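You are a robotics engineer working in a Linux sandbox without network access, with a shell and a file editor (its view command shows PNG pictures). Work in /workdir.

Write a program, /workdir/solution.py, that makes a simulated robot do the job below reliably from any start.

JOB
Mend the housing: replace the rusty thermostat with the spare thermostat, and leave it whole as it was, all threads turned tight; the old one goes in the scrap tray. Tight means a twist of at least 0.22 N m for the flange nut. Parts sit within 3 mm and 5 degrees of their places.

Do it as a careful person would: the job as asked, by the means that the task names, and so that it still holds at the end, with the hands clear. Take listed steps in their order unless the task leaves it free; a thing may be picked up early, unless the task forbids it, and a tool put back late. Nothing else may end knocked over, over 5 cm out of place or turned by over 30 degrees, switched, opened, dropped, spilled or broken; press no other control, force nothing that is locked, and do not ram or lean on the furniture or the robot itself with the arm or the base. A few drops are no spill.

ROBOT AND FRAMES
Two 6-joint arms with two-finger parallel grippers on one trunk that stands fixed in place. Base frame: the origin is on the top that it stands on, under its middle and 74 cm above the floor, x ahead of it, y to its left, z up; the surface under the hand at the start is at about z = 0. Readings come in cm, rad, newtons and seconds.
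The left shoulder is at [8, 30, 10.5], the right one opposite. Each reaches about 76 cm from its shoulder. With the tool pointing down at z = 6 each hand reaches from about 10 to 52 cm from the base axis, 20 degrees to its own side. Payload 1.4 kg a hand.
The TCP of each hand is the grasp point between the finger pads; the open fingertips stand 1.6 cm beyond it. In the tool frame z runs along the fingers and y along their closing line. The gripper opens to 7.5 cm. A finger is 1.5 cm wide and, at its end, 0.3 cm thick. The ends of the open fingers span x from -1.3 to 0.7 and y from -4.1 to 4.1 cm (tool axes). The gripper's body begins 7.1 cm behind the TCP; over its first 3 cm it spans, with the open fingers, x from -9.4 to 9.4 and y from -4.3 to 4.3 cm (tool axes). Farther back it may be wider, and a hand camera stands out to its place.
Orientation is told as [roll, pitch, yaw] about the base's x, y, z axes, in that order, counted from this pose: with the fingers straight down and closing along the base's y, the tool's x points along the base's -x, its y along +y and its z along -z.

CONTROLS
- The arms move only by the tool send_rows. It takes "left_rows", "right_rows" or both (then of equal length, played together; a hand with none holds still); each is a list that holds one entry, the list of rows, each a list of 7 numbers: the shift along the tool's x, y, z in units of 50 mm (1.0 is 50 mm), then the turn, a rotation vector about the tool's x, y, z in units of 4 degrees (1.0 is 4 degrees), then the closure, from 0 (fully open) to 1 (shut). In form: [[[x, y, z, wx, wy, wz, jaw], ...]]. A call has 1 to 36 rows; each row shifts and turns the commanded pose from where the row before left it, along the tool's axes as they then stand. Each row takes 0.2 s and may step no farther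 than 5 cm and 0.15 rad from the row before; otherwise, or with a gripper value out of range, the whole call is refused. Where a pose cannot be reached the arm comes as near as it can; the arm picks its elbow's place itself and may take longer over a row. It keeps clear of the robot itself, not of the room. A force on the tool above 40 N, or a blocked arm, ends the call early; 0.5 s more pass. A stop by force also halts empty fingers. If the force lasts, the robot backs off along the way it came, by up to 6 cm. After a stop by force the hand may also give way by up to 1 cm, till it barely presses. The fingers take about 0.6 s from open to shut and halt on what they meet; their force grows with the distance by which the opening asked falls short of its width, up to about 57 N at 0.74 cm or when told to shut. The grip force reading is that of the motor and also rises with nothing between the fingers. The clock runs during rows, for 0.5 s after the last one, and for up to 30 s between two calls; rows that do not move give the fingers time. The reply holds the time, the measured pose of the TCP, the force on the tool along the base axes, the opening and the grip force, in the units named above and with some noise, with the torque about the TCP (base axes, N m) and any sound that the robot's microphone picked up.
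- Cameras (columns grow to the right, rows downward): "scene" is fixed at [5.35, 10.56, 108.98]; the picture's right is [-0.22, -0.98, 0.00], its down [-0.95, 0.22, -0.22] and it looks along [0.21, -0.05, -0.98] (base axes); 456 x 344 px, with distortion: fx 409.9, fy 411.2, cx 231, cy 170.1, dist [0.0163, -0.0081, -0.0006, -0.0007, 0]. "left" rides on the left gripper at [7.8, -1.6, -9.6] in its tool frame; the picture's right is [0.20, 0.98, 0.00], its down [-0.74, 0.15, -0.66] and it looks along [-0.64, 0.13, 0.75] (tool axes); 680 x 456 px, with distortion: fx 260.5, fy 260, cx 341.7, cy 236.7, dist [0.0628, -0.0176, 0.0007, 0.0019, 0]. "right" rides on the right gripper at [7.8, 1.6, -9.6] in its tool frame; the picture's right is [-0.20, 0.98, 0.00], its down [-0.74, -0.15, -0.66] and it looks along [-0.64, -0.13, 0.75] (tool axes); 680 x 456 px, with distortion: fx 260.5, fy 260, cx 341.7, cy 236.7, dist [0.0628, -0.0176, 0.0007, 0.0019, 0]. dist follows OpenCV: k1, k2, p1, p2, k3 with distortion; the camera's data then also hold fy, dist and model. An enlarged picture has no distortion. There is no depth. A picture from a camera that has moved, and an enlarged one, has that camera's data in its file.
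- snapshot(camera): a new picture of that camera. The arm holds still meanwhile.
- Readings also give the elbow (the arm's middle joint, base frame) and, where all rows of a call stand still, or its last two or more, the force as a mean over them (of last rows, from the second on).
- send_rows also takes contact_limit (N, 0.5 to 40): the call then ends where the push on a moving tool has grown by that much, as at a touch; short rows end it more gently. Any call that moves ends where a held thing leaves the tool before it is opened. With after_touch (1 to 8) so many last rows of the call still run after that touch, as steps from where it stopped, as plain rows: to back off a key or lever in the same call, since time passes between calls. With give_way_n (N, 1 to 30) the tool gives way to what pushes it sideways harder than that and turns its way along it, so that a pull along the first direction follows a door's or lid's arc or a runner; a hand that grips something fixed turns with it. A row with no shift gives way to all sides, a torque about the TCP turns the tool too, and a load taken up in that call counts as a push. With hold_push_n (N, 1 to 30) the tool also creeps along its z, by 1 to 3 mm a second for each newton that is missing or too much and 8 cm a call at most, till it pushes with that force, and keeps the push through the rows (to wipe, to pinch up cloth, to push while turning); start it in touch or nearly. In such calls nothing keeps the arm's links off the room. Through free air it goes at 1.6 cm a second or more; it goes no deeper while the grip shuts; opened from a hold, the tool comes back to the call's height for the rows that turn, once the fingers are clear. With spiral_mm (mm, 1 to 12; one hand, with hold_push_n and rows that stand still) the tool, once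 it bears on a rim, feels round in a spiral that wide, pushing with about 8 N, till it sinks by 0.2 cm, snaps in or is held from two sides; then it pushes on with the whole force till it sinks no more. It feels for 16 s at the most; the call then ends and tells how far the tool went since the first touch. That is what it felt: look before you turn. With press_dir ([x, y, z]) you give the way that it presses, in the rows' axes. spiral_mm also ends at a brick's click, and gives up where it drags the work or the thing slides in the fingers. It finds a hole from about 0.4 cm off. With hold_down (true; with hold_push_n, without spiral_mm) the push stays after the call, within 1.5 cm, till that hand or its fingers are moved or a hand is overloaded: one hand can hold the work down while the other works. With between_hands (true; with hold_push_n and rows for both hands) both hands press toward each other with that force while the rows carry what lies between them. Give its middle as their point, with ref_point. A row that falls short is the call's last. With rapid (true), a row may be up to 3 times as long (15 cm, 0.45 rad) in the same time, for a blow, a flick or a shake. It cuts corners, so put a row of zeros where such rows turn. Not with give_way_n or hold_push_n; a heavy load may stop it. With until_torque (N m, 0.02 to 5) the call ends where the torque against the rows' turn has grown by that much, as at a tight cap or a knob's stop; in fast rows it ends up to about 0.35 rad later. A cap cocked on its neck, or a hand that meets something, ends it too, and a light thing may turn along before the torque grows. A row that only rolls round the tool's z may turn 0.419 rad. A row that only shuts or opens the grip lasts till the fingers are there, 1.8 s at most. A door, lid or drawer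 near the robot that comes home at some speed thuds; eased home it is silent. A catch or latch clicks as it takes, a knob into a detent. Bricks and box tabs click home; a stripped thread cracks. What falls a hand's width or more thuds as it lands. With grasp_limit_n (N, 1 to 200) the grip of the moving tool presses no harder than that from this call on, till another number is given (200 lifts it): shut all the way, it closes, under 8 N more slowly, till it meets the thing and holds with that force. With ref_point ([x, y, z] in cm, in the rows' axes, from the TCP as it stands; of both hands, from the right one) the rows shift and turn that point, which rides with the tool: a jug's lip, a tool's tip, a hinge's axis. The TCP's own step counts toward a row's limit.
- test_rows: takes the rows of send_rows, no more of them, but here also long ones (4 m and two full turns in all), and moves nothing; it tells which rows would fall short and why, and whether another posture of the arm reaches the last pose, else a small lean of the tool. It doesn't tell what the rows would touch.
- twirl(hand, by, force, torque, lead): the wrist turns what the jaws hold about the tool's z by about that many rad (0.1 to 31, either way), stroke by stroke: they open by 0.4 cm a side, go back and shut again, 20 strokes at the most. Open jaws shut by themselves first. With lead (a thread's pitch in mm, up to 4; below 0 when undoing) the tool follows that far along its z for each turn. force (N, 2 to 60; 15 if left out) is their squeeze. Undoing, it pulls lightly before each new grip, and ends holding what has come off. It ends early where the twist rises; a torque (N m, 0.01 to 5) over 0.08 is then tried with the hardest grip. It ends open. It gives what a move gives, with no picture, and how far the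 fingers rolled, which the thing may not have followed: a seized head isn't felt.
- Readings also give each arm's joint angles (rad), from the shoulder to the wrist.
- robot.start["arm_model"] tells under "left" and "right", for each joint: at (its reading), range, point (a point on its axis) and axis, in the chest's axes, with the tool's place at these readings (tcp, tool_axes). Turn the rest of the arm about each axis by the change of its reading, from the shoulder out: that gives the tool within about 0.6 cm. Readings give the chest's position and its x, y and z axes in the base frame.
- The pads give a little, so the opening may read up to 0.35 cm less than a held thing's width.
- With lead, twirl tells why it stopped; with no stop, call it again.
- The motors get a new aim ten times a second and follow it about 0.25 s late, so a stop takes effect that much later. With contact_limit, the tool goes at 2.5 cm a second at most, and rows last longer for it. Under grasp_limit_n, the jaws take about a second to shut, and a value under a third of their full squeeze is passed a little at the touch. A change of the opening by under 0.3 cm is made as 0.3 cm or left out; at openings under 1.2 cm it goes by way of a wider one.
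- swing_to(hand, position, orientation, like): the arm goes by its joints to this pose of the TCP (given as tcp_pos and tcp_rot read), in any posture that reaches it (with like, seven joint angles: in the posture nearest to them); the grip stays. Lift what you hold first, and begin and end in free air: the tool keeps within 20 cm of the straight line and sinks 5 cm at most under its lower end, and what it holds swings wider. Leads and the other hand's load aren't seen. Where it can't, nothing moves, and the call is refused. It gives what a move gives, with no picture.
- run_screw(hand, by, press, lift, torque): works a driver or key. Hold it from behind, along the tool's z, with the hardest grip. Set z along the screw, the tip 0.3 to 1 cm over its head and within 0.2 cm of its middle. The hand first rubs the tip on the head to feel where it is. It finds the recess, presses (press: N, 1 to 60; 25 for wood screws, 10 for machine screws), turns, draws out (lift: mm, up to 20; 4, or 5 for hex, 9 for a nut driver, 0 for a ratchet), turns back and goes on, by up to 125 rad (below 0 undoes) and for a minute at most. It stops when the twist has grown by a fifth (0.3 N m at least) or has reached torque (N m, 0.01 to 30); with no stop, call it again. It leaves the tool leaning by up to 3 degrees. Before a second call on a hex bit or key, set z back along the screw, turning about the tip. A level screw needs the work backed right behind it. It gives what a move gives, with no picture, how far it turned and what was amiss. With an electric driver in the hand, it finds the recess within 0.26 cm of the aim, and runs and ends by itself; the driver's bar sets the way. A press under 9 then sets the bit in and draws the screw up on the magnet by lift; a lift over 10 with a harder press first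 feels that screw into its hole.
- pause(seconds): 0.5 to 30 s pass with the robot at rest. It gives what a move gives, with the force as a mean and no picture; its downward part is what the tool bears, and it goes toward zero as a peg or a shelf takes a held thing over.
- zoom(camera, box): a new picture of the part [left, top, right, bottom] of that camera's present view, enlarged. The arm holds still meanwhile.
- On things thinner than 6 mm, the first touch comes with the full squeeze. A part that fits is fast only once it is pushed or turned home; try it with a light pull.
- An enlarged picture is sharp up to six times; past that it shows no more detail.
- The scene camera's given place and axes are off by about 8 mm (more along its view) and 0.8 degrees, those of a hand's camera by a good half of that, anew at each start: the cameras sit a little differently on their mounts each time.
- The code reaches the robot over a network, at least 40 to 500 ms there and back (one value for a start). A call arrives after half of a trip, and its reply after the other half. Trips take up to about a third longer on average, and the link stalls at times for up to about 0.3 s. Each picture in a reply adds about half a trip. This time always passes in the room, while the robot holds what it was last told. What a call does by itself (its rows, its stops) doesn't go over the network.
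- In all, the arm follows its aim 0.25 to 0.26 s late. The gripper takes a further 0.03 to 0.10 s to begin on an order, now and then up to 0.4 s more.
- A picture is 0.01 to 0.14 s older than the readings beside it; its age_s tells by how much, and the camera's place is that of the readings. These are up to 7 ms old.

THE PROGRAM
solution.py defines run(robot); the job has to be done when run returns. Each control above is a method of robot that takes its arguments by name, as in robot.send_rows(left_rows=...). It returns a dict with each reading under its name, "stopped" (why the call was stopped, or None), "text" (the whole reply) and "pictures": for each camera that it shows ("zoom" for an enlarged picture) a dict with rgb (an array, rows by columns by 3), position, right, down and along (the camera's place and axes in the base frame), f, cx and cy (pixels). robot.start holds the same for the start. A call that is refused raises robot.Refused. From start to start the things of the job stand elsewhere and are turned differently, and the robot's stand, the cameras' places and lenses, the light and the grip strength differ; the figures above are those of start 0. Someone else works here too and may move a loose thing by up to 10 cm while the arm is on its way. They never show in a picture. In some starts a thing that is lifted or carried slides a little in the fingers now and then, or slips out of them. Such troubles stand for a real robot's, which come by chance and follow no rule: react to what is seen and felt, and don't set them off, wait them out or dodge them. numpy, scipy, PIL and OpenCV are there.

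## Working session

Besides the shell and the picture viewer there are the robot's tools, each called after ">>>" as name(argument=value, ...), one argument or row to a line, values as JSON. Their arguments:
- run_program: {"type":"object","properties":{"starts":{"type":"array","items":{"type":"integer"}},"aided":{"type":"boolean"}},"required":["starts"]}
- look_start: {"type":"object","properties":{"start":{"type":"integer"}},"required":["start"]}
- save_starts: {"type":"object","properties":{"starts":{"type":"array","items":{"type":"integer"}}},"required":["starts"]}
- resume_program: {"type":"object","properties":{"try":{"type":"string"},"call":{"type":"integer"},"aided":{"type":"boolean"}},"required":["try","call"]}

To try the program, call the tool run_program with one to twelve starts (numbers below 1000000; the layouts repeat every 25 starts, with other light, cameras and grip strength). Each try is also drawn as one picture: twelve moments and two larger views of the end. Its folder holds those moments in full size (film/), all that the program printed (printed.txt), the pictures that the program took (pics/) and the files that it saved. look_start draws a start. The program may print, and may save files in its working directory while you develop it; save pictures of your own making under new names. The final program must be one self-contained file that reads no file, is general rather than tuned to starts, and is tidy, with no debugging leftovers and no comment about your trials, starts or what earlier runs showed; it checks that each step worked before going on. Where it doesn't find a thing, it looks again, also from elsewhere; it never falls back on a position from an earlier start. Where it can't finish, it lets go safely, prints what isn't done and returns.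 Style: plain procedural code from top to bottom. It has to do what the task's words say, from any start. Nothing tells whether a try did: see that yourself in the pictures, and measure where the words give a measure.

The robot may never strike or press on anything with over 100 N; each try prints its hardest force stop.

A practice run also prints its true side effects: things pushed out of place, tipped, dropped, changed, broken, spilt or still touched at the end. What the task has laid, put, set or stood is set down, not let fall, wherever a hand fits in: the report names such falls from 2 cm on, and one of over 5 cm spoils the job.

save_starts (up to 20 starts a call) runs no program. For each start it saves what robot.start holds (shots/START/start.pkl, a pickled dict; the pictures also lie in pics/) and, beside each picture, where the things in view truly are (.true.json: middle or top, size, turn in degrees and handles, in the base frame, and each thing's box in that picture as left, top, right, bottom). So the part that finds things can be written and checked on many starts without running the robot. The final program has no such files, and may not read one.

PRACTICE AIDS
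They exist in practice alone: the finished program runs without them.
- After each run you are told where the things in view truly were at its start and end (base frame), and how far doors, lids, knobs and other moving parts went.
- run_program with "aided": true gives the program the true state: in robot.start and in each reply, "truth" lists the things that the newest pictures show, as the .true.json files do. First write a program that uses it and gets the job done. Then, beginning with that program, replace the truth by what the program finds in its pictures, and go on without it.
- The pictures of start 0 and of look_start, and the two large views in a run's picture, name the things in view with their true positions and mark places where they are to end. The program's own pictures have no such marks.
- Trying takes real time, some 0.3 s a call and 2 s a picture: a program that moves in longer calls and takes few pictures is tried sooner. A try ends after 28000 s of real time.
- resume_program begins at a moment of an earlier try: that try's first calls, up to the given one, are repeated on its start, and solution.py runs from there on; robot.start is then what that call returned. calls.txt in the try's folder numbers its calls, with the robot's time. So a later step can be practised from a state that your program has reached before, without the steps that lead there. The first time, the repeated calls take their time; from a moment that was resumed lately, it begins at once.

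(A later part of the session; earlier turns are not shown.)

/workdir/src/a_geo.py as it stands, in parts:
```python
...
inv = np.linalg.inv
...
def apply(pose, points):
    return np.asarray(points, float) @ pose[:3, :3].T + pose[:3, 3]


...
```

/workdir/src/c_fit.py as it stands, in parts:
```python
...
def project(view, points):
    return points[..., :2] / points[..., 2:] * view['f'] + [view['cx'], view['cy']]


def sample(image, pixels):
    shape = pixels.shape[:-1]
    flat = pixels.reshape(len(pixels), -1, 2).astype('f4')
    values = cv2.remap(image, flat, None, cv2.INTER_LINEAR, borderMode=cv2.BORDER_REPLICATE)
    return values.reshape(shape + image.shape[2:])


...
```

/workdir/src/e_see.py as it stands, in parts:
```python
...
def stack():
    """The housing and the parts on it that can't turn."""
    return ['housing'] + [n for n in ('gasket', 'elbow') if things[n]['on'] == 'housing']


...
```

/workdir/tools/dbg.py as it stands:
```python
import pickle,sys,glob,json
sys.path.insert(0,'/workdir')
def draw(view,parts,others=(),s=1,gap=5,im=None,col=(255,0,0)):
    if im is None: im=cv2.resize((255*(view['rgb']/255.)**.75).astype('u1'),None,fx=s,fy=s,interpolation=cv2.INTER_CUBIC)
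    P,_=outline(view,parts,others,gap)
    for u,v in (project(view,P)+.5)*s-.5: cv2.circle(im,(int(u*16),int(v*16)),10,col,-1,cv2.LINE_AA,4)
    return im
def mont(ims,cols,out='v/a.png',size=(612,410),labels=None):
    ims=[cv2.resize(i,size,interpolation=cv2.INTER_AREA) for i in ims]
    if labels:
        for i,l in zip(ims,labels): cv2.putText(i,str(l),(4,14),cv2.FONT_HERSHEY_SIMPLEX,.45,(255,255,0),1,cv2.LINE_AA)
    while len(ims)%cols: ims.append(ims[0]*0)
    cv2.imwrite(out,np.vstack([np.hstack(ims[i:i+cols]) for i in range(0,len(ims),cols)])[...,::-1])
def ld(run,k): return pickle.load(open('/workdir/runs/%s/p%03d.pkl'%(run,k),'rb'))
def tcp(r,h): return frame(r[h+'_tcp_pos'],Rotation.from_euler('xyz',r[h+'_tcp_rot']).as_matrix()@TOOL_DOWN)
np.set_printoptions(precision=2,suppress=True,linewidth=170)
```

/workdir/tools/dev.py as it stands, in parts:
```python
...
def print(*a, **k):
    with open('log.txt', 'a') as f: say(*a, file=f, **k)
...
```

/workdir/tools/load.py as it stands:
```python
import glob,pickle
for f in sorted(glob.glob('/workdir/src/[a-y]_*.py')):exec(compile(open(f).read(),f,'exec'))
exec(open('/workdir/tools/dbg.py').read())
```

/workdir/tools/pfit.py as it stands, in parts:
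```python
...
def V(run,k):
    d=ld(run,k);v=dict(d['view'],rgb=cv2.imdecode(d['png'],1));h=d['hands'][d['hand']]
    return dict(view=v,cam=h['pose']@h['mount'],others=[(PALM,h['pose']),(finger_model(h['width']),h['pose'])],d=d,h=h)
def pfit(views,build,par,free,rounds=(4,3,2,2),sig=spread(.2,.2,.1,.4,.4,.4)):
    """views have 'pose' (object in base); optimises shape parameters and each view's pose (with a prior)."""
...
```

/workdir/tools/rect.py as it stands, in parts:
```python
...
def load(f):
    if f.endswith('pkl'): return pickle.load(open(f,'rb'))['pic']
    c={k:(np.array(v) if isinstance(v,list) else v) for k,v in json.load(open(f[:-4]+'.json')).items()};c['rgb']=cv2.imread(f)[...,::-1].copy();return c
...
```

>>> run_program(
  starts=[2,7,10,13,15,18],
  aided=true,
)

```text
start 2: the program ran to its end; ended at 69 s after 46 calls; force stops 0; side effects: none; picture: runs/021_start2/film.png
truly, at the start (base frame, cm): spare thermostat middle [31.8, -0.8, 2.5], turned -5.0 degrees; green gasket middle [34.0, -11.0, 6.8], turned -90.0 degrees; outlet elbow middle [35.1, -11.0, 10.9], turned -90.0 degrees; flange nut middle [34.0, -6.7, 8.2], turned -90.0 degrees; flange nut middle [34.0, -15.3, 8.2], turned -90.0 degrees; scrap tray middle [27.9, 21.6, 1.1], turned -123.0 degrees; gasket rest middle [26.0, -31.0, 0.6], turned -90.0 degrees; spanner rest middle [40.9, 14.2, 0.6], turned -78.0 degrees; bench spanner middle [40.9, 14.2, 1.4], turned -78.0 degrees; leaflet middle [62.0, -18.9, 13.3], turned -79.0 degrees; thermostat holder middle [29.0, 7.0, 1.7], turned -90.0 degrees
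truly, at the end (base frame, cm): spare thermostat middle [31.8, -0.8, 2.5], turned -5.0 degrees; green gasket middle [34.0, -11.0, 6.8], turned -90.0 degrees; outlet elbow middle [35.1, -11.0, 10.9], turned -90.0 degrees; flange nut middle [34.0, -6.7, 8.2], turned -90.0 degrees; flange nut middle [34.0, -15.3, 8.2], turned -90.0 degrees; gasket rest middle [26.0, -31.0, 0.6], turned -90.0 degrees; scrap tray middle [27.9, 21.6, 1.1], turned -123.0 degrees; spanner rest middle [40.9, 14.2, 0.6], turned -78.0 degrees; bench spanner middle [40.9, 14.2, 1.4], turned -78.0 degrees; thermostat holder middle [29.0, 7.0, 1.7], turned -90.0 degrees; leaflet middle [62.0, -18.9, 13.3], turned -79.0 degrees

start 7: the program ran to its end; ended at 61 s after 46 calls; force stops 0; side effects: none; picture: runs/021_start7/film.png
truly, at the start (base frame, cm): spare thermostat middle [14.6, 2.5, 2.5], turned -112.0 degrees; green gasket middle [29.0, -11.0, 6.8], turned -90.0 degrees; outlet elbow middle [30.1, -11.0, 10.9], turned -90.0 degrees; flange nut middle [29.0, -6.7, 8.2], turned -90.0 degrees; flange nut middle [29.0, -15.3, 8.2], turned -90.0 degrees; scrap top [25.4, 23.4, 0.4], turned -96.0 degrees; bench spanner middle [36.9, 16.6, 1.4], turned -99.0 degrees; spanner rest middle [36.9, 16.6, 0.6], turned -99.0 degrees; scrap tray middle [25.4, 23.4, 1.1], turned -96.0 degrees; gasket rest middle [21.0, -31.0, 0.6], turned -90.0 degrees; leaflet middle [54.9, -9.1, 13.3], turned -94.0 degrees; thermostat holder middle [24.0, 7.0, 1.7], turned -90.0 degrees
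truly, at the end (base frame, cm): spare thermostat middle [14.6, 2.5, 2.5], turned -112.0 degrees; green gasket middle [29.0, -11.0, 6.8], turned -90.0 degrees; outlet elbow middle [30.1, -11.0, 10.9], turned -90.0 degrees; flange nut middle [29.0, -6.7, 8.2], turned -90.0 degrees; flange nut middle [29.0, -15.3, 8.2], turned -90.0 degrees; scrap top [25.4, 23.4, 0.4], turned -96.0 degrees; gasket rest middle [21.0, -31.0, 0.6], turned -90.0 degrees; scrap tray middle [25.4, 23.4, 1.1], turned -96.0 degrees; bench spanner middle [36.9, 16.6, 1.4], turned -99.0 degrees; spanner rest middle [36.9, 16.6, 0.6], turned -99.0 degrees; thermostat holder middle [24.0, 7.0, 1.7], turned -90.0 degrees; leaflet middle [54.9, -9.1, 13.3], turned -94.0 degrees

start 10: the program ran to its end; ended at 69 s after 46 calls; force stops 0; side effects: none; picture: runs/021_start10/film.png
truly, at the start (base frame, cm): spare thermostat middle [35.4, -9.7, 2.5], turned -110.0 degrees; green gasket middle [34.0, -21.0, 6.8], turned -90.0 degrees; outlet elbow middle [35.1, -21.0, 10.9], turned -90.0 degrees; flange nut middle [34.0, -25.3, 8.2], turned -90.0 degrees; scrap top [14.7, 7.0, 0.4], turned -57.0 degrees; leaflet middle [55.0, -29.1, 13.3], turned -86.0 degrees; gasket rest middle [26.0, -41.0, 0.6], turned -90.0 degrees; spanner rest middle [44.4, 5.3, 0.6], turned -82.0 degrees; bench spanner middle [44.4, 5.3, 1.4], turned -82.0 degrees; thermostat holder middle [29.0, -3.0, 1.7], turned -90.0 degrees; scrap tray middle [14.7, 7.0, 1.1], turned -57.0 degrees
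truly, at the end (base frame, cm): spare thermostat middle [35.4, -9.7, 2.5], turned -110.0 degrees; green gasket middle [34.0, -21.0, 6.8], turned -90.0 degrees; outlet elbow middle [35.1, -21.0, 10.9], turned -90.0 degrees; flange nut middle [34.0, -16.7, 8.2], turned -90.0 degrees; flange nut middle [34.0, -25.3, 8.2], turned -90.0 degrees; scrap top [14.7, 7.0, 0.4], turned -57.0 degrees; gasket rest middle [26.0, -41.0, 0.6], turned -90.0 degrees; leaflet middle [55.0, -29.1, 13.3], turned -86.0 degrees; scrap tray middle [14.7, 7.0, 1.1], turned -57.0 degrees; thermostat holder middle [29.0, -3.0, 1.7], turned -90.0 degrees; spanner rest middle [44.4, 5.3, 0.6], turned -82.0 degrees; bench spanner middle [44.4, 5.3, 1.4], turned -82.0 degrees

start 13: the program ran to its end; ended at 71 s after 46 calls; force stops 0; side effects: none; picture: runs/021_start13/film.png
truly, at the start (base frame, cm): spare thermostat middle [19.7, -20.1, 2.5], turned 65.0 degrees; green gasket middle [29.0, -16.0, 6.8], turned -90.0 degrees; outlet elbow middle [30.1, -16.0, 10.9], turned -90.0 degrees; flange nut middle [29.0, -11.7, 8.2], turned -90.0 degrees; flange nut middle [29.0, -20.3, 8.2], turned -90.0 degrees; scrap top [22.5, 21.0, 0.4], turned -120.0 degrees; spanner rest middle [35.6, 13.2, 0.6], turned -76.0 degrees; bench spanner middle [35.6, 13.2, 1.4], turned -76.0 degrees; scrap tray middle [22.5, 21.0, 1.1], turned -120.0 degrees; gasket rest middle [21.0, -36.0, 0.6], turned -90.0 degrees; leaflet middle [52.2, -4.4, 13.3], turned -85.0 degrees; thermostat holder middle [24.0, 2.0, 1.7], turned -90.0 degrees
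truly, at the end (base frame, cm): spare thermostat middle [19.7, -20.1, 2.5], turned 65.0 degrees; green gasket middle [29.0, -16.0, 6.8], turned -90.0 degrees; outlet elbow middle [30.1, -16.0, 10.9], turned -90.0 degrees; flange nut middle [29.0, -11.7, 8.2], turned -90.0 degrees; flange nut middle [29.0, -20.3, 8.2], turned -90.0 degrees; scrap top [22.5, 21.0, 0.4], turned -120.0 degrees; gasket rest middle [21.0, -36.0, 0.6], turned -90.0 degrees; scrap tray middle [22.5, 21.0, 1.1], turned -120.0 degrees; spanner rest middle [35.6, 13.2, 0.6], turned -76.0 degrees; bench spanner middle [35.6, 13.2, 1.4], turned -76.0 degrees; thermostat holder middle [24.0, 2.0, 1.7], turned -90.0 degrees; leaflet middle [52.2, -4.4, 13.3], turned -85.0 degrees

start 15: the program ran to its end; ended at 60 s after 46 calls; force stops 0; side effects: none; picture: runs/021_start15/film.png
truly, at the start (base frame, cm): spare thermostat middle [20.9, -5.8, 2.5], turned -22.0 degrees; green gasket middle [34.0, -1.0, 6.8], turned -90.0 degrees; outlet elbow middle [35.1, -1.0, 10.9], turned -90.0 degrees; flange nut middle [34.0, 3.3, 8.2], turned -90.0 degrees; flange nut middle [34.0, -5.3, 8.2], turned -90.0 degrees; scrap top [30.6, 37.4, 0.4], turned -110.0 degrees; bench spanner middle [44.5, 25.3, 1.4], turned -97.0 degrees; spanner rest middle [44.5, 25.3, 0.6], turned -97.0 degrees; scrap tray middle [30.6, 37.4, 1.1], turned -110.0 degrees; thermostat holder middle [29.0, 17.0, 1.7], turned -90.0 degrees; gasket rest middle [26.0, -21.0, 0.6], turned -90.0 degrees; leaflet middle [66.2, 5.7, 13.3], turned -94.0 degrees
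truly, at the end (base frame, cm): spare thermostat middle [20.9, -5.8, 2.5], turned -22.0 degrees; green gasket middle [34.0, -1.0, 6.8], turned -90.0 degrees; outlet elbow middle [35.1, -1.0, 10.9], turned -90.0 degrees; flange nut middle [34.0, 3.3, 8.2], turned -90.0 degrees; flange nut middle [34.0, -5.3, 8.2], turned -90.0 degrees; scrap top [30.6, 37.4, 0.4], turned -110.0 degrees; scrap tray middle [30.6, 37.4, 1.1], turned -110.0 degrees; gasket rest middle [26.0, -21.0, 0.6], turned -90.0 degrees; thermostat holder middle [29.0, 17.0, 1.7], turned -90.0 degrees; bench spanner middle [44.5, 25.3, 1.4], turned -97.0 degrees; spanner rest middle [44.5, 25.3, 0.6], turned -97.0 degrees

start 18: the program ran to its end; ended at 71 s after 46 calls; force stops 0; side effects: none; picture: runs/021_start18/film.png
truly, at the start (base frame, cm): spare thermostat middle [17.8, 9.1, 2.5], turned 90.0 degrees; green gasket middle [34.0, -1.0, 6.8], turned -90.0 degrees; outlet elbow middle [35.1, -1.0, 10.9], turned -90.0 degrees; flange nut middle [34.0, 3.3, 8.2], turned -90.0 degrees; flange nut middle [34.0, -5.3, 8.2], turned -90.0 degrees; scrap top [28.7, 36.5, 0.4], turned -57.0 degrees; bench spanner middle [41.2, 21.3, 1.4], turned -88.0 degrees; spanner rest middle [41.2, 21.3, 0.6], turned -88.0 degrees; scrap tray middle [28.7, 36.5, 1.1], turned -57.0 degrees; thermostat holder middle [29.0, 17.0, 1.7], turned -90.0 degrees; gasket rest middle [26.0, -21.0, 0.6], turned -90.0 degrees; leaflet middle [59.8, -10.5, 13.3], turned -80.0 degrees
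truly, at the end (base frame, cm): spare thermostat middle [17.8, 9.1, 2.5], turned 90.0 degrees; green gasket middle [34.0, -1.0, 6.8], turned -90.0 degrees; outlet elbow middle [35.1, -1.0, 10.9], turned -90.0 degrees; flange nut middle [34.0, 3.3, 8.2], turned -90.0 degrees; flange nut middle [34.0, -5.3, 8.2], turned -90.0 degrees; scrap top [28.7, 36.5, 0.4], turned -57.0 degrees; scrap tray middle [28.7, 36.5, 1.1], turned -57.0 degrees; gasket rest middle [26.0, -21.0, 0.6], turned -90.0 degrees; thermostat holder middle [29.0, 17.0, 1.7], turned -90.0 degrees; bench spanner middle [41.2, 21.3, 1.4], turned -88.0 degrees; spanner rest middle [41.2, 21.3, 0.6], turned -88.0 degrees; leaflet middle [59.8, -10.5, 13.3], turned -80.0 degrees
```

```bash
cd /workdir && grep -h STOP runs/02[01]*/log.txt | cut -c1-250; python3 - <<'EOF'
exec(open('tools/load.py').read())
ims=[cv2.imdecode(ld('021_start%d'%s,k)['png'],1) for s in (13,15) for k in range(7,15)]
mont(ims,4,size=(425,285))
EOF
```

```text
(no output)
```

View /workdir/v/a.png

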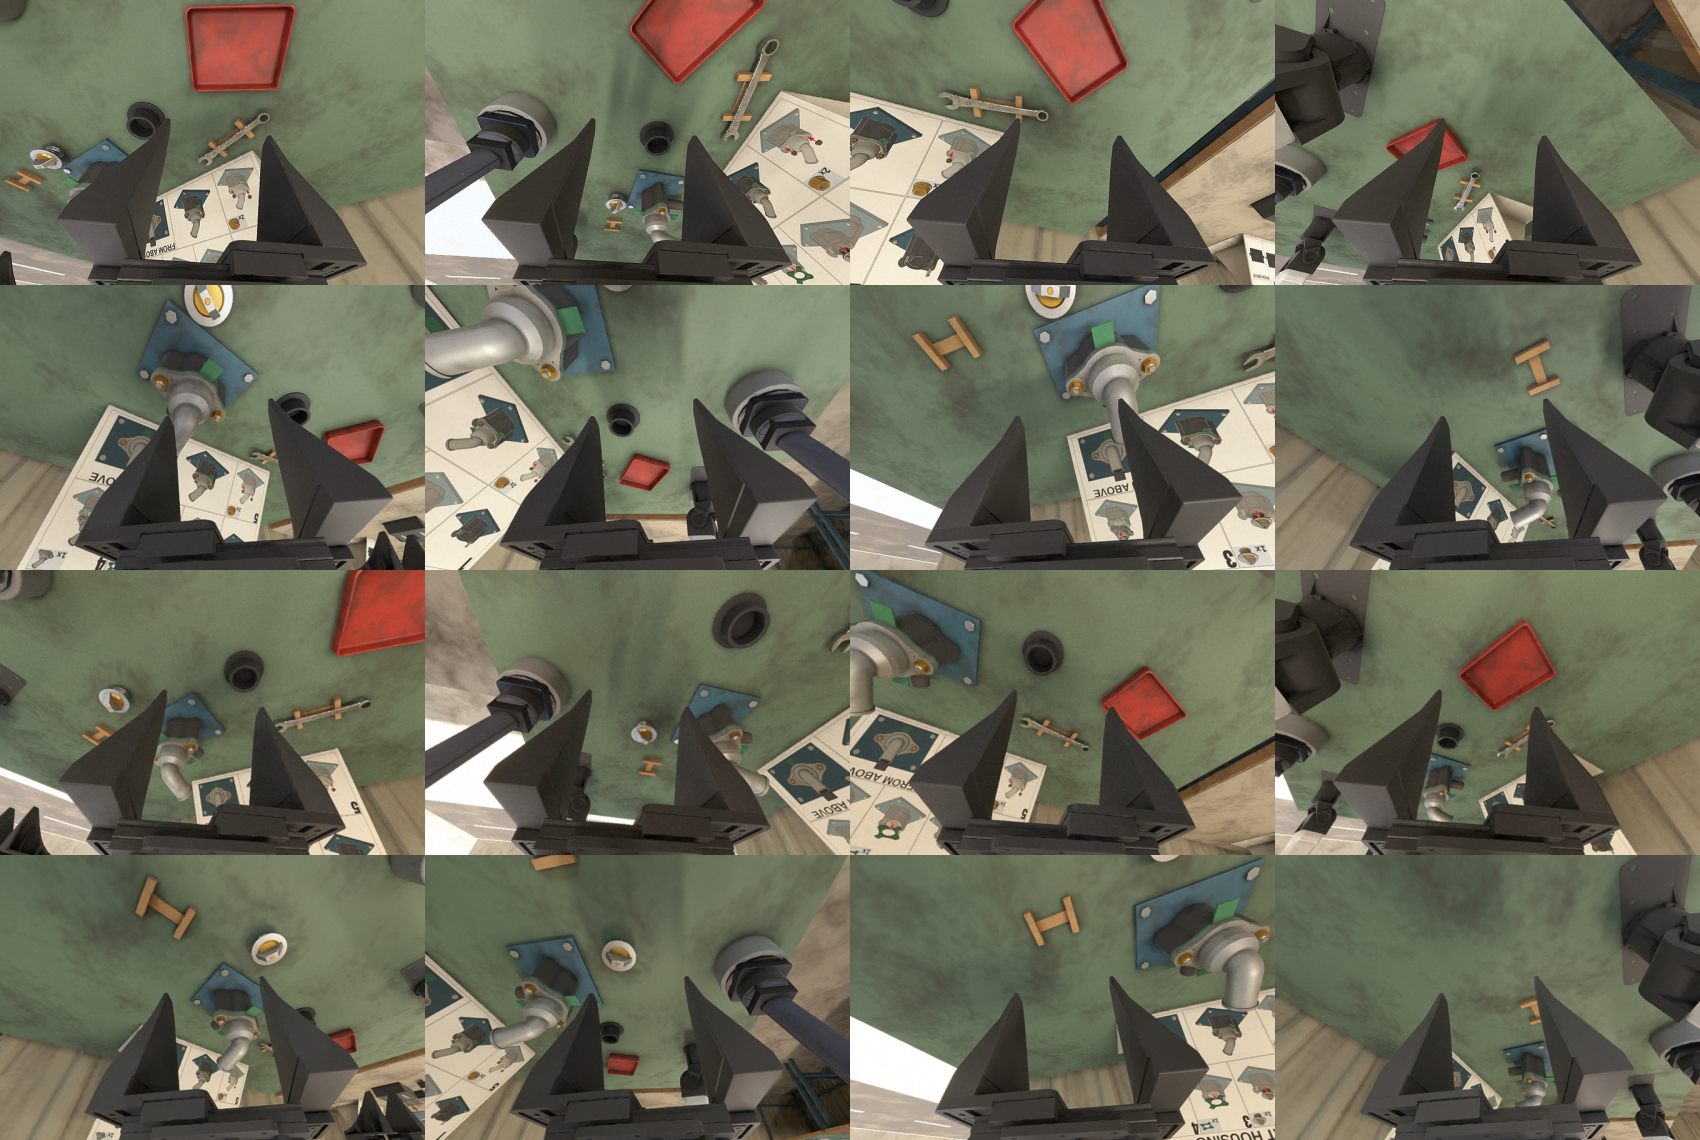

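```bash
cd /workdir && cat > t15.py <<'EOF'
exec(open('tools/load.py').read());exec(open('tools/pfit.py').read())
RUNS=['021_start%d'%s for s in(2,7,10,13,15,18)]+['020_start%d'%s for s in(6,9,23)]
g=np.stack(np.meshgrid(np.arange(10,42,.1),np.arange(-45,45,.1),indexing='ij'),-1);G=np.dstack([g,0*g[...,0]+1])
ims=[]
def hist(C):
    Hh=np.histogram2d(C[:,1],C[:,0],[np.arange(-1.6,.8,.01),np.arange(-.8,1.8,.01)])[0][::-1];im=np.clip(np.log1p(Hh)*32,0,255).astype('u1');im=np.dstack([im]*3)
    for u in np.arange(-.5,1.8,.5):im[:,int((u+.8)*100+.5),1]|=70
    for v in np.arange(-1.5,.8,.5):im[239-int((v+1.6)*100+.5),:,1]|=70
    return im
for run in RUNS:
    C=[];refs=[]
    for k in range(7,15):
        v=V(run,k);P=apply(inv(v['cam']),G);px=project(v['view'],P);ok=(P[...,2]>3)&(px>2).all(-1)&(px<[677,300]).all(-1)
        im=cv2.GaussianBlur(v['view']['rgb'].astype('f4'),(0,0),.8)+4;c=sample(im,px)[ok];c=c[c.max(1)>50]
        if len(c)<1000:continue
        ch=np.log(c[:,[0,2]]/c[:,1:2]);refs.append(np.median(ch,0));C.append(ch-refs[-1])
    print(run,np.round(refs,2).tolist());ims.append(hist(np.vstack(C)))
C=[]
for run,k in(('015_start0',61),('015_start22',61),('015_start0',63)):
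    c=(cv2.GaussianBlur(cv2.imdecode(ld(run,k)['png'],1).astype('f4'),(0,0),.8)+4);ch=np.log(c[...,[0,2]]/c[...,1:2]);ims.append(hist((ch-np.median(ch[380:,280:400].reshape(-1,2),0)).reshape(-1,2)))
mont(ims,4,size=(390,360))
EOF
python3 t15.py
```

```text
021_start2 [[-0.07000000029802322, -0.25], [-0.07999999821186066, -0.25], [-0.029999999329447746, -0.25], [-0.05999999865889549, -0.25999999046325684], [-0.019999999552965164, -0.23999999463558197], [-0.029999999329447746, -0.25], [-0.05999999865889549, -0.23000000417232513], [-0.029999999329447746, -0.23000000417232513]]
021_start7 [[-0.019999999552965164, -0.25], [-0.029999999329447746, -0.25], [0.009999999776482582, -0.25], [-0.009999999776482582, -0.25999999046325684], [-0.03999999910593033, -0.20000000298023224], [-0.05000000074505806, -0.20999999344348907], [-0.09000000357627869, -0.18000000715255737], [-0.05999999865889549, -0.1899999976158142]]
021_start10 [[-0.07999999821186066, -0.25], [-0.07000000029802322, -0.25], [-0.07000000029802322, -0.25999999046325684], [-0.07000000029802322, -0.25], [-0.11999999731779099, -0.18000000715255737], [-0.12999999523162842, -0.1899999976158142], [-0.14000000059604645, -0.1599999964237213], [-0.12999999523162842, -0.15000000596046448]]
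021_start13 [[-0.09000000357627869, -0.23000000417232513], [-0.10000000149011612, -0.23000000417232513], [-0.07999999821186066, -0.23000000417232513], [-0.09000000357627869, -0.23000000417232513], [-0.07999999821186066, -0.20000000298023224], [-0.07999999821186066, -0.20000000298023224], [-0.10000000149011612, -0.20000000298023224], [-0.07999999821186066, -0.1899999976158142]]
021_start15 [[-0.07999999821186066, -0.25], [-0.07000000029802322, -0.23999999463558197], [-0.05999999865889549, -0.25], [-0.07000000029802322, -0.25999999046325684], [-0.05999999865889549, -0.23000000417232513], [-0.07000000029802322, -0.23999999463558197], [-0.10000000149011612, -0.2199999988079071], [-0.07000000029802322, -0.2199999988079071]]
021_start18 [[-0.03999999910593033, -0.23999999463558197], [-0.03999999910593033, -0.23000000417232513], [-0.019999999552965164, -0.23999999463558197], [-0.019999999552965164, -0.25], [0.05000000074505806, -0.27000001072883606], [0.03999999910593033, -0.27000001072883606], [0.0, -0.23000000417232513], [0.03999999910593033, -0.25]]
020_start6 [[-0.05999999865889549, -0.27000001072883606], [-0.07999999821186066, -0.27000001072883606], [-0.05999999865889549, -0.25999999046325684], [-0.05999999865889549, -0.27000001072883606], [-0.05999999865889549, -0.27000001072883606], [-0.05999999865889549, -0.27000001072883606], [-0.07000000029802322, -0.2800000011920929], [-0.05000000074505806, -0.25999999046325684]]
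020_start9 [[-0.12999999523162842, -0.23999999463558197], [-0.14000000059604645, -0.23999999463558197], [-0.11999999731779099, -0.25], [-0.12999999523162842, -0.25], [0.019999999552965164, -0.28999999165534973], [0.009999999776482582, -0.28999999165534973], [0.009999999776482582, -0.28999999165534973], [0.019999999552965164, -0.27000001072883606]]
020_start23 [[-0.07000000029802322, -0.20999999344348907], [-0.07999999821186066, -0.20999999344348907], [-0.03999999910593033, -0.1899999976158142], [-0.07000000029802322, -0.20999999344348907], [-0.05000000074505806, -0.20000000298023224], [-0.05999999865889549, -0.20999999344348907], [-0.07000000029802322, -0.2199999988079071], [-0.05000000074505806, -0.20000000298023224]]
```

View /workdir/v/a.png

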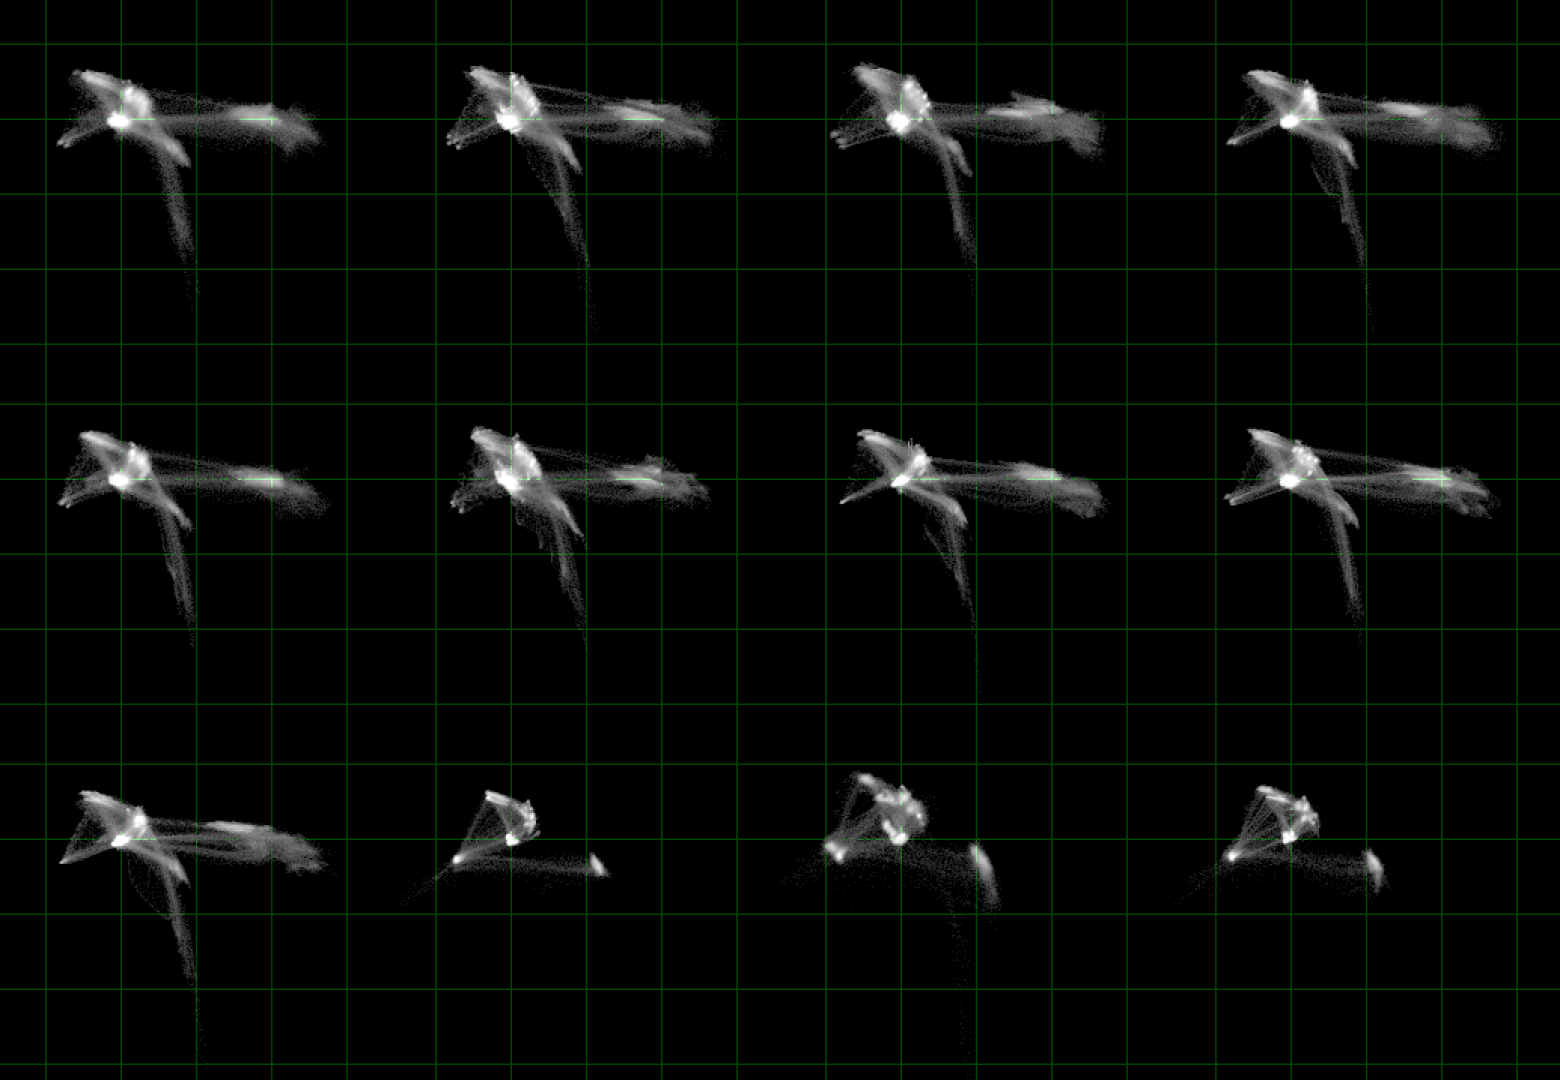

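```bash
cd /workdir && ls -la . src tools && cat mk.sh && cat src/a_geo.py src/b_models.py
```

```text
.:
total 180
drwxr-xr-x 10 agent agent  4096 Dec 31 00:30 .
drwxr-xr-x 22 root  root   4096 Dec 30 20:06 ..
drwxr-xr-x  2 agent agent  4096 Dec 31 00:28 __pycache__
-rwxr-xr-x  1 agent agent   111 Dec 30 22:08 mk.sh
drwxr-xr-x  2 agent agent  4096 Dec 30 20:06 pics
drwxr-xr-x 52 agent agent  4096 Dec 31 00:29 runs
drwxr-xr-x 30 agent agent  4096 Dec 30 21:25 shots
-rw-r--r--  1 agent agent 50755 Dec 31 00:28 solution.py
drwxr-xr-x  2 agent agent  4096 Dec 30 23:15 src
drwxr-xr-x  3 agent agent  4096 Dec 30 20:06 start0
-rw-r--r--  1 agent agent  1153 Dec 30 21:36 t1.py
-rw-r--r--  1 agent agent   835 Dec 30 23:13 t10.py
-rw-r--r--  1 agent agent   326 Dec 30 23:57 t11.py
-rw-r--r--  1 agent agent   482 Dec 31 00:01 t12.py
-rw-r--r--  1 agent agent   351 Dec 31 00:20 t13.py
-rw-r--r--  1 agent agent  3945 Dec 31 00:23 t14.py
-rw-r--r--  1 agent agent  1384 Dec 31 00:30 t15.py
-rw-r--r--  1 agent agent   965 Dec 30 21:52 t2.py
-rw-r--r--  1 agent agent   539 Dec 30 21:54 t3.py
-rw-r--r--  1 agent agent  2648 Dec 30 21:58 t4.py
-rw-r--r--  1 agent agent  2729 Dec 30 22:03 t4b.py
-rw-r--r--  1 agent agent   827 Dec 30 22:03 t5.py
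-rw-r--r--  1 agent agent  1114 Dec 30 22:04 t6.py
-rw-r--r--  1 agent agent   502 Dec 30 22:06 t7.py
-rw-r--r--  1 agent agent  1781 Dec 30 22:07 t8.py
-rw-r--r--  1 agent agent   418 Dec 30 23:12 t9.py
drwxr-xr-x  2 agent agent  4096 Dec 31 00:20 tools
drwxr-xr-x  2 agent agent  4096 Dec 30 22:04 v
-rw-r--r--  1 agent agent  1226 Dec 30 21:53 x1.py
-rw-r--r--  1 agent agent  1971 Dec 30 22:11 x2.py
-rw-r--r--  1 agent agent   132 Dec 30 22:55 x3.py
-rw-r--r--  1 agent agent  2931 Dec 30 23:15 x4.py
-rw-r--r--  1 agent agent   574 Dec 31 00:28 x5.py

src:
total 68
drwxr-xr-x  2 agent agent  4096 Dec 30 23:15 .
drwxr-xr-x 10 agent agent  4096 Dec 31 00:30 ..
-rw-r--r--  1 agent agent  4381 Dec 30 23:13 a_geo.py
-rw-r--r--  1 agent agent  3687 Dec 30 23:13 b_models.py
-rw-r--r--  1 agent agent 10046 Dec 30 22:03 c_fit.py
-rw-r--r--  1 agent agent 15387 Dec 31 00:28 d_arm.py
-rw-r--r--  1 agent agent  3663 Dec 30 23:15 e_see.py
-rw-r--r--  1 agent agent  5643 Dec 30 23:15 f_carry.py
-rw-r--r--  1 agent agent  4223 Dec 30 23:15 g_nut.py

tools:
total 72
drwxr-xr-x  2 agent agent 4096 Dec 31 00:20 .
drwxr-xr-x 10 agent agent 4096 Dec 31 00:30 ..
-rw-r--r--  1 agent agent 4261 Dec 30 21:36 ba.py
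-rw-r--r--  1 agent agent 1067 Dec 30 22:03 dbg.py
-rw-r--r--  1 agent agent 3151 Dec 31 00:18 dev.py
-rw-r--r--  1 agent agent 2224 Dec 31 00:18 fake.py
-rw-r--r--  1 agent agent 4467 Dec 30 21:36 geo.py
-rw-r--r--  1 agent agent  938 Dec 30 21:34 grid.py
-rw-r--r--  1 agent agent 1426 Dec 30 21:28 kin.py
-rw-r--r--  1 agent agent  155 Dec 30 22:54 load.py
-rw-r--r--  1 agent agent 2524 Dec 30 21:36 model1.py
-rw-r--r--  1 agent agent  834 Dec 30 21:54 model2.py
-rw-r--r--  1 agent agent  606 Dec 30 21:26 mont.py
-rw-r--r--  1 agent agent 2145 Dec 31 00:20 pfit.py
-rw-r--r--  1 agent agent  971 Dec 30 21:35 rect.py
-rw-r--r--  1 agent agent 2528 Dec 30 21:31 xlib.py
#!/bin/bash
cd /workdir; cat src/[a-y]_*.py tools/dev.py "$@" > solution.py; python3 -m py_compile solution.py
"""Replace the thermostat of a bolted housing with two arms and their hand cameras.

Lengths are in cm. Poses are 4 x 4 matrices. Things are found by fitting the edges of
simple solid models to pictures; the housing serves as the landmark from which the
true pose of each hand is measured.
"""
import cv2
import numpy as np
from scipy.spatial import ConvexHull
from scipy.spatial.transform import Rotation

inv = np.linalg.inv
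norm = np.linalg.norm
EYE = np.eye(4)
UP = np.array([0., 0., 1.])
TOOL_DOWN = np.diag([-1., 1., -1.])


# ---------------------------------------------------------------- poses

def frame(place=(0, 0, 0), axes=None, yaw=0.):
    pose = np.eye(4)
    pose[:3, :3] = Rotation.from_euler('z', yaw, degrees=True).as_matrix() if axes is None else axes
    pose[:3, 3] = place
    return pose


def twist(x):
    return frame(x[:3], Rotation.from_rotvec(x[3:]).as_matrix())


def untwist(pose):
    return np.r_[pose[:3, 3], Rotation.from_matrix(pose[:3, :3]).as_rotvec()]


def apply(pose, points):
    return np.asarray(points, float) @ pose[:3, :3].T + pose[:3, 3]


def spread(x, y, z, rx, ry, rz):
    """Standard deviations of a pose, given in cm and degrees."""
    return np.maximum(np.r_[x, y, z, np.radians([rx, ry, rz])], 1e-4)


def wrap(angle, period=360.):
    return (angle + period / 2) % period - period / 2


def heading(vector):
    return float(np.degrees(np.arctan2(vector[1], vector[0])))


def level(angle):
    """The level unit vector with this heading."""
    return np.array([np.cos(np.radians(angle)), np.sin(np.radians(angle)), 0.])


def yaw_of(pose):
    return heading(pose[:3, 0])


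def tilt_of(pose):
    return float(np.degrees(np.arccos(np.clip(pose[2, 2], -1, 1))))


# ---------------------------------------------------------------- solids

def lathe(profile, x=0., y=0., sides=32, phase=0.):
    a = np.radians(phase) + np.arange(sides) * 2 * np.pi / sides
    return np.vstack([np.c_[x + r * np.cos(a), y + r * np.sin(a), np.full(sides, z)] for r, z in profile])


def prism(polygon, z0, z1):
    return np.array([[x, y, z] for z in (z0, z1) for x, y in polygon], float)


def block(x0, x1, y0, y1, z0, z1):
    return prism([(x0, y0), (x1, y0), (x1, y1), (x0, y1)], z0, z1)


def hoop(x, z, lean, radius):
    """A circle round (x, 0, z) whose axis leans from z toward x."""
    axes = Rotation.from_euler('y', lean, degrees=True).as_matrix()
    return apply(frame((x, 0, z), axes), lathe([(radius, 0)], sides=24))


def solid(points, colour, show='all'):
    """A convex solid. show: 'all' edges, its 'outline' only, or 'none' (it only hides others)."""
    hull = ConvexHull(points)
    planes = hull.equations
    edges = np.array([[*np.delete(hull.simplices[i], k), i, j]
                      for i, others in enumerate(hull.neighbors) for k, j in enumerate(others)
                      if j > i and planes[i, :3] @ planes[j, :3] < 1 - 1e-6])
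    faces = planes[edges[:, 2:]]
    middle = (points.max(0) + points.min(0)) / 2
    return dict(points=points, edges=edges[:, :2], faces=faces, colour=colour, show=show,
                sharp=((faces[:, 0, :3] * faces[:, 1, :3]).sum(1) < .88) & (show == 'all'),
                planes=np.unique(planes.round(6), axis=0), middle=middle,
                radius=norm(points - middle, axis=1).max() + .1)


def circle(radius, z, x=0., y=0., sides=32):
    """A round edge that hides nothing, such as the rim of a hole."""
    index = np.arange(sides)
    return dict(points=lathe([(radius, z + .01)], x, y, sides), edges=np.c_[index, np.roll(index, 1)],
                faces=np.tile([0, 0, 1, -z], (sides, 2, 1)), sharp=np.ones(sides, bool), show='all', planes=None)


def entry(body, origin, rays, grow=0.):
    """At which multiple of each ray it enters the solid; infinite where it misses."""
    depth = np.full(len(rays), np.inf)
    to = body['middle'] - origin
    near = np.flatnonzero(to @ to - (rays @ to) ** 2 / (rays * rays).sum(1) < body['radius'] ** 2)
    if len(near):
        normals = body['planes'][:, :3]
        slope = rays[near] @ normals.T
        slope[np.abs(slope) < 1e-9] = 1e-9
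        t = -(normals @ origin + body['planes'][:, 3] - grow) / slope
        first, last = np.where(slope < 0, t, -np.inf).max(1), np.where(slope > 0, t, np.inf).min(1)
        depth[near] = np.where((first < last) & (last > 0), first, np.inf)
    return depth


# ---------------------------------------------------------------- the things of the job

STUD_Y = 4.3            # the two studs, either side of the housing's axis
DECK_Z = 6.6            # top of the housing
STUD_TOP = 8.9
GASKET_THICK = .3
FLANGE_THICK = .9
NUT_SEAT = DECK_Z + GASKET_THICK + FLANGE_THICK
NUT_FLATS = 1.3
CLUTTER_HEIGHT = 3.3    # the holder, the tray and the tools on the bench are no higher
TIP = 1.6               # fingertips beyond the TCP


def flange(thick, colour):
    """The lozenge shape that gasket and elbow share."""
    bodies = [solid(lathe([(3.4, 0), (3.4, thick)]), colour)]
    for side in (1, -1):
        web = [(x * s, y * side) for x, y in ((2.27, 2.43), (1.06, 4.6)) for s in (1, -1)]
        bodies.append(solid(lathe([(1.25, 0), (1.25, thick)], 0, side * STUD_Y, 24), colour))
        bodies.append(solid(prism(web, 0, thick), colour))
    return bodies


def housing_model():
    bodies = [solid(block(-5.98, 5.98, -7.99, 7.99, 0, .76), 'blue'),
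              solid(lathe([(3.4, .7), (3.4, DECK_Z)]), 'dark', 'outline'),
              solid(np.vstack([hoop(x, 3.2, 90, 1.3) for x in (3, 7.5)]), 'dark')]
    for x, y, phase in ((4.8, 6.8, 22), (4.8, -6.8, 56), (-4.8, 6.8, 4), (-4.8, -6.8, 38)):
        bodies.append(solid(lathe([(.73, .8), (.73, 1.28)], x, y, 6, phase), 'steel'))
    for side in (1, -1):
        ear = [(x * s, y * side) for x, y in ((2.27, 2.43), (.85, 5.0), (.01, 5.4)) for s in (1, -1)]
        bodies.append(solid(prism(ear, .7, DECK_Z), 'dark', 'none'))
        bodies.append(solid(lathe([(.39, DECK_Z), (.39, 8.65), (.3, STUD_TOP)], 0, side * STUD_Y, 20), 'steel'))
    return bodies


def elbow_model():
    bodies = flange(FLANGE_THICK, 'steel')
    bodies.append(solid(lathe([(2.7, .8), (2.7, 2.6), (2.5, 3.3), (1.7, 4.0)]), 'steel'))
    path = [(0, 3.8, 0), (0, 4.07, 0), (.11, 4.59, 24), (.43, 5.02, 48), (.89, 5.29, 72.5), (5.09, 6.61, 72.5)]
    for a, b in zip(path, path[1:]):
        bodies.append(solid(np.vstack([hoop(*a, 1.5), hoop(*b, 1.5)]), 'steel', 'outline'))
    bodies.append(solid(np.vstack([hoop(4.71, 6.49, 72.5, 1.66), hoop(*path[-1], 1.66)]), 'steel'))
    return bodies


def thermostat_model():
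    return [solid(lathe([(1.5, 0), (1.5, 3.2)]), 'steel', 'none'),
            solid(lathe([(2.7, 3.2), (2.7, 3.4)]), 'steel'),
            solid(lathe([(1.7, 3.4), (1.5, 3.7)]), 'brass'),
            solid(np.vstack([block(-2.05, 2.05, -.5, .5, 3.4, 3.41), block(-.9, .9, -.5, .5, 4.9, 5)]), 'steel')]


def surface_points(model):
    """Points about half a centimetre apart on the edges of a model."""
    points = np.vstack([np.linspace(a, b, int(norm(b - a) / .5) + 2) for body in model
                        for a, b in body['points'][body['edges']]])
    return points[np.unique((points / .3).round(), axis=0, return_index=True)[1]]


def finger_model(width):
    tip = [(.7, 0, TIP), (.7, .266, TIP), (-.563, .2, TIP), (-.563, 0, TIP)]
    knee = [(.66, 0, -1.155), (.7, .744, -1.155), (-2.655, .5, -1.155), (-2.655, 0, -1.155)]
    root = [(.66, .3, -5.4), (.737, 2.475, -5.4), (-6.99, 2.116, -5.4), (-6.99, .407, -5.4)]
    return [solid((np.array(piece) + [0, width / 2 + .02, 0]) * [1, side, 1], 'dark', 'outline')
            for side in (1, -1) for piece in (tip + knee, knee + root)]


HOUSING = housing_model()
ELBOW = elbow_model()
THERMOSTAT = thermostat_model()
GASKET = flange(GASKET_THICK, 'green') + [solid(block(-5.4, 5.4, -1.09, 1.09, 0, GASKET_THICK), 'green')]
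NUT = [solid(lathe([(.85, 0), (.85, .13)], sides=24), 'brass'),
       solid(lathe([(.752, .1), (.752, .78)], sides=6), 'brass')]
PALM = [solid(block(-9.4, 1.2, -7, 7, -9, TIP - 6.9), 'dark', 'none')]
```

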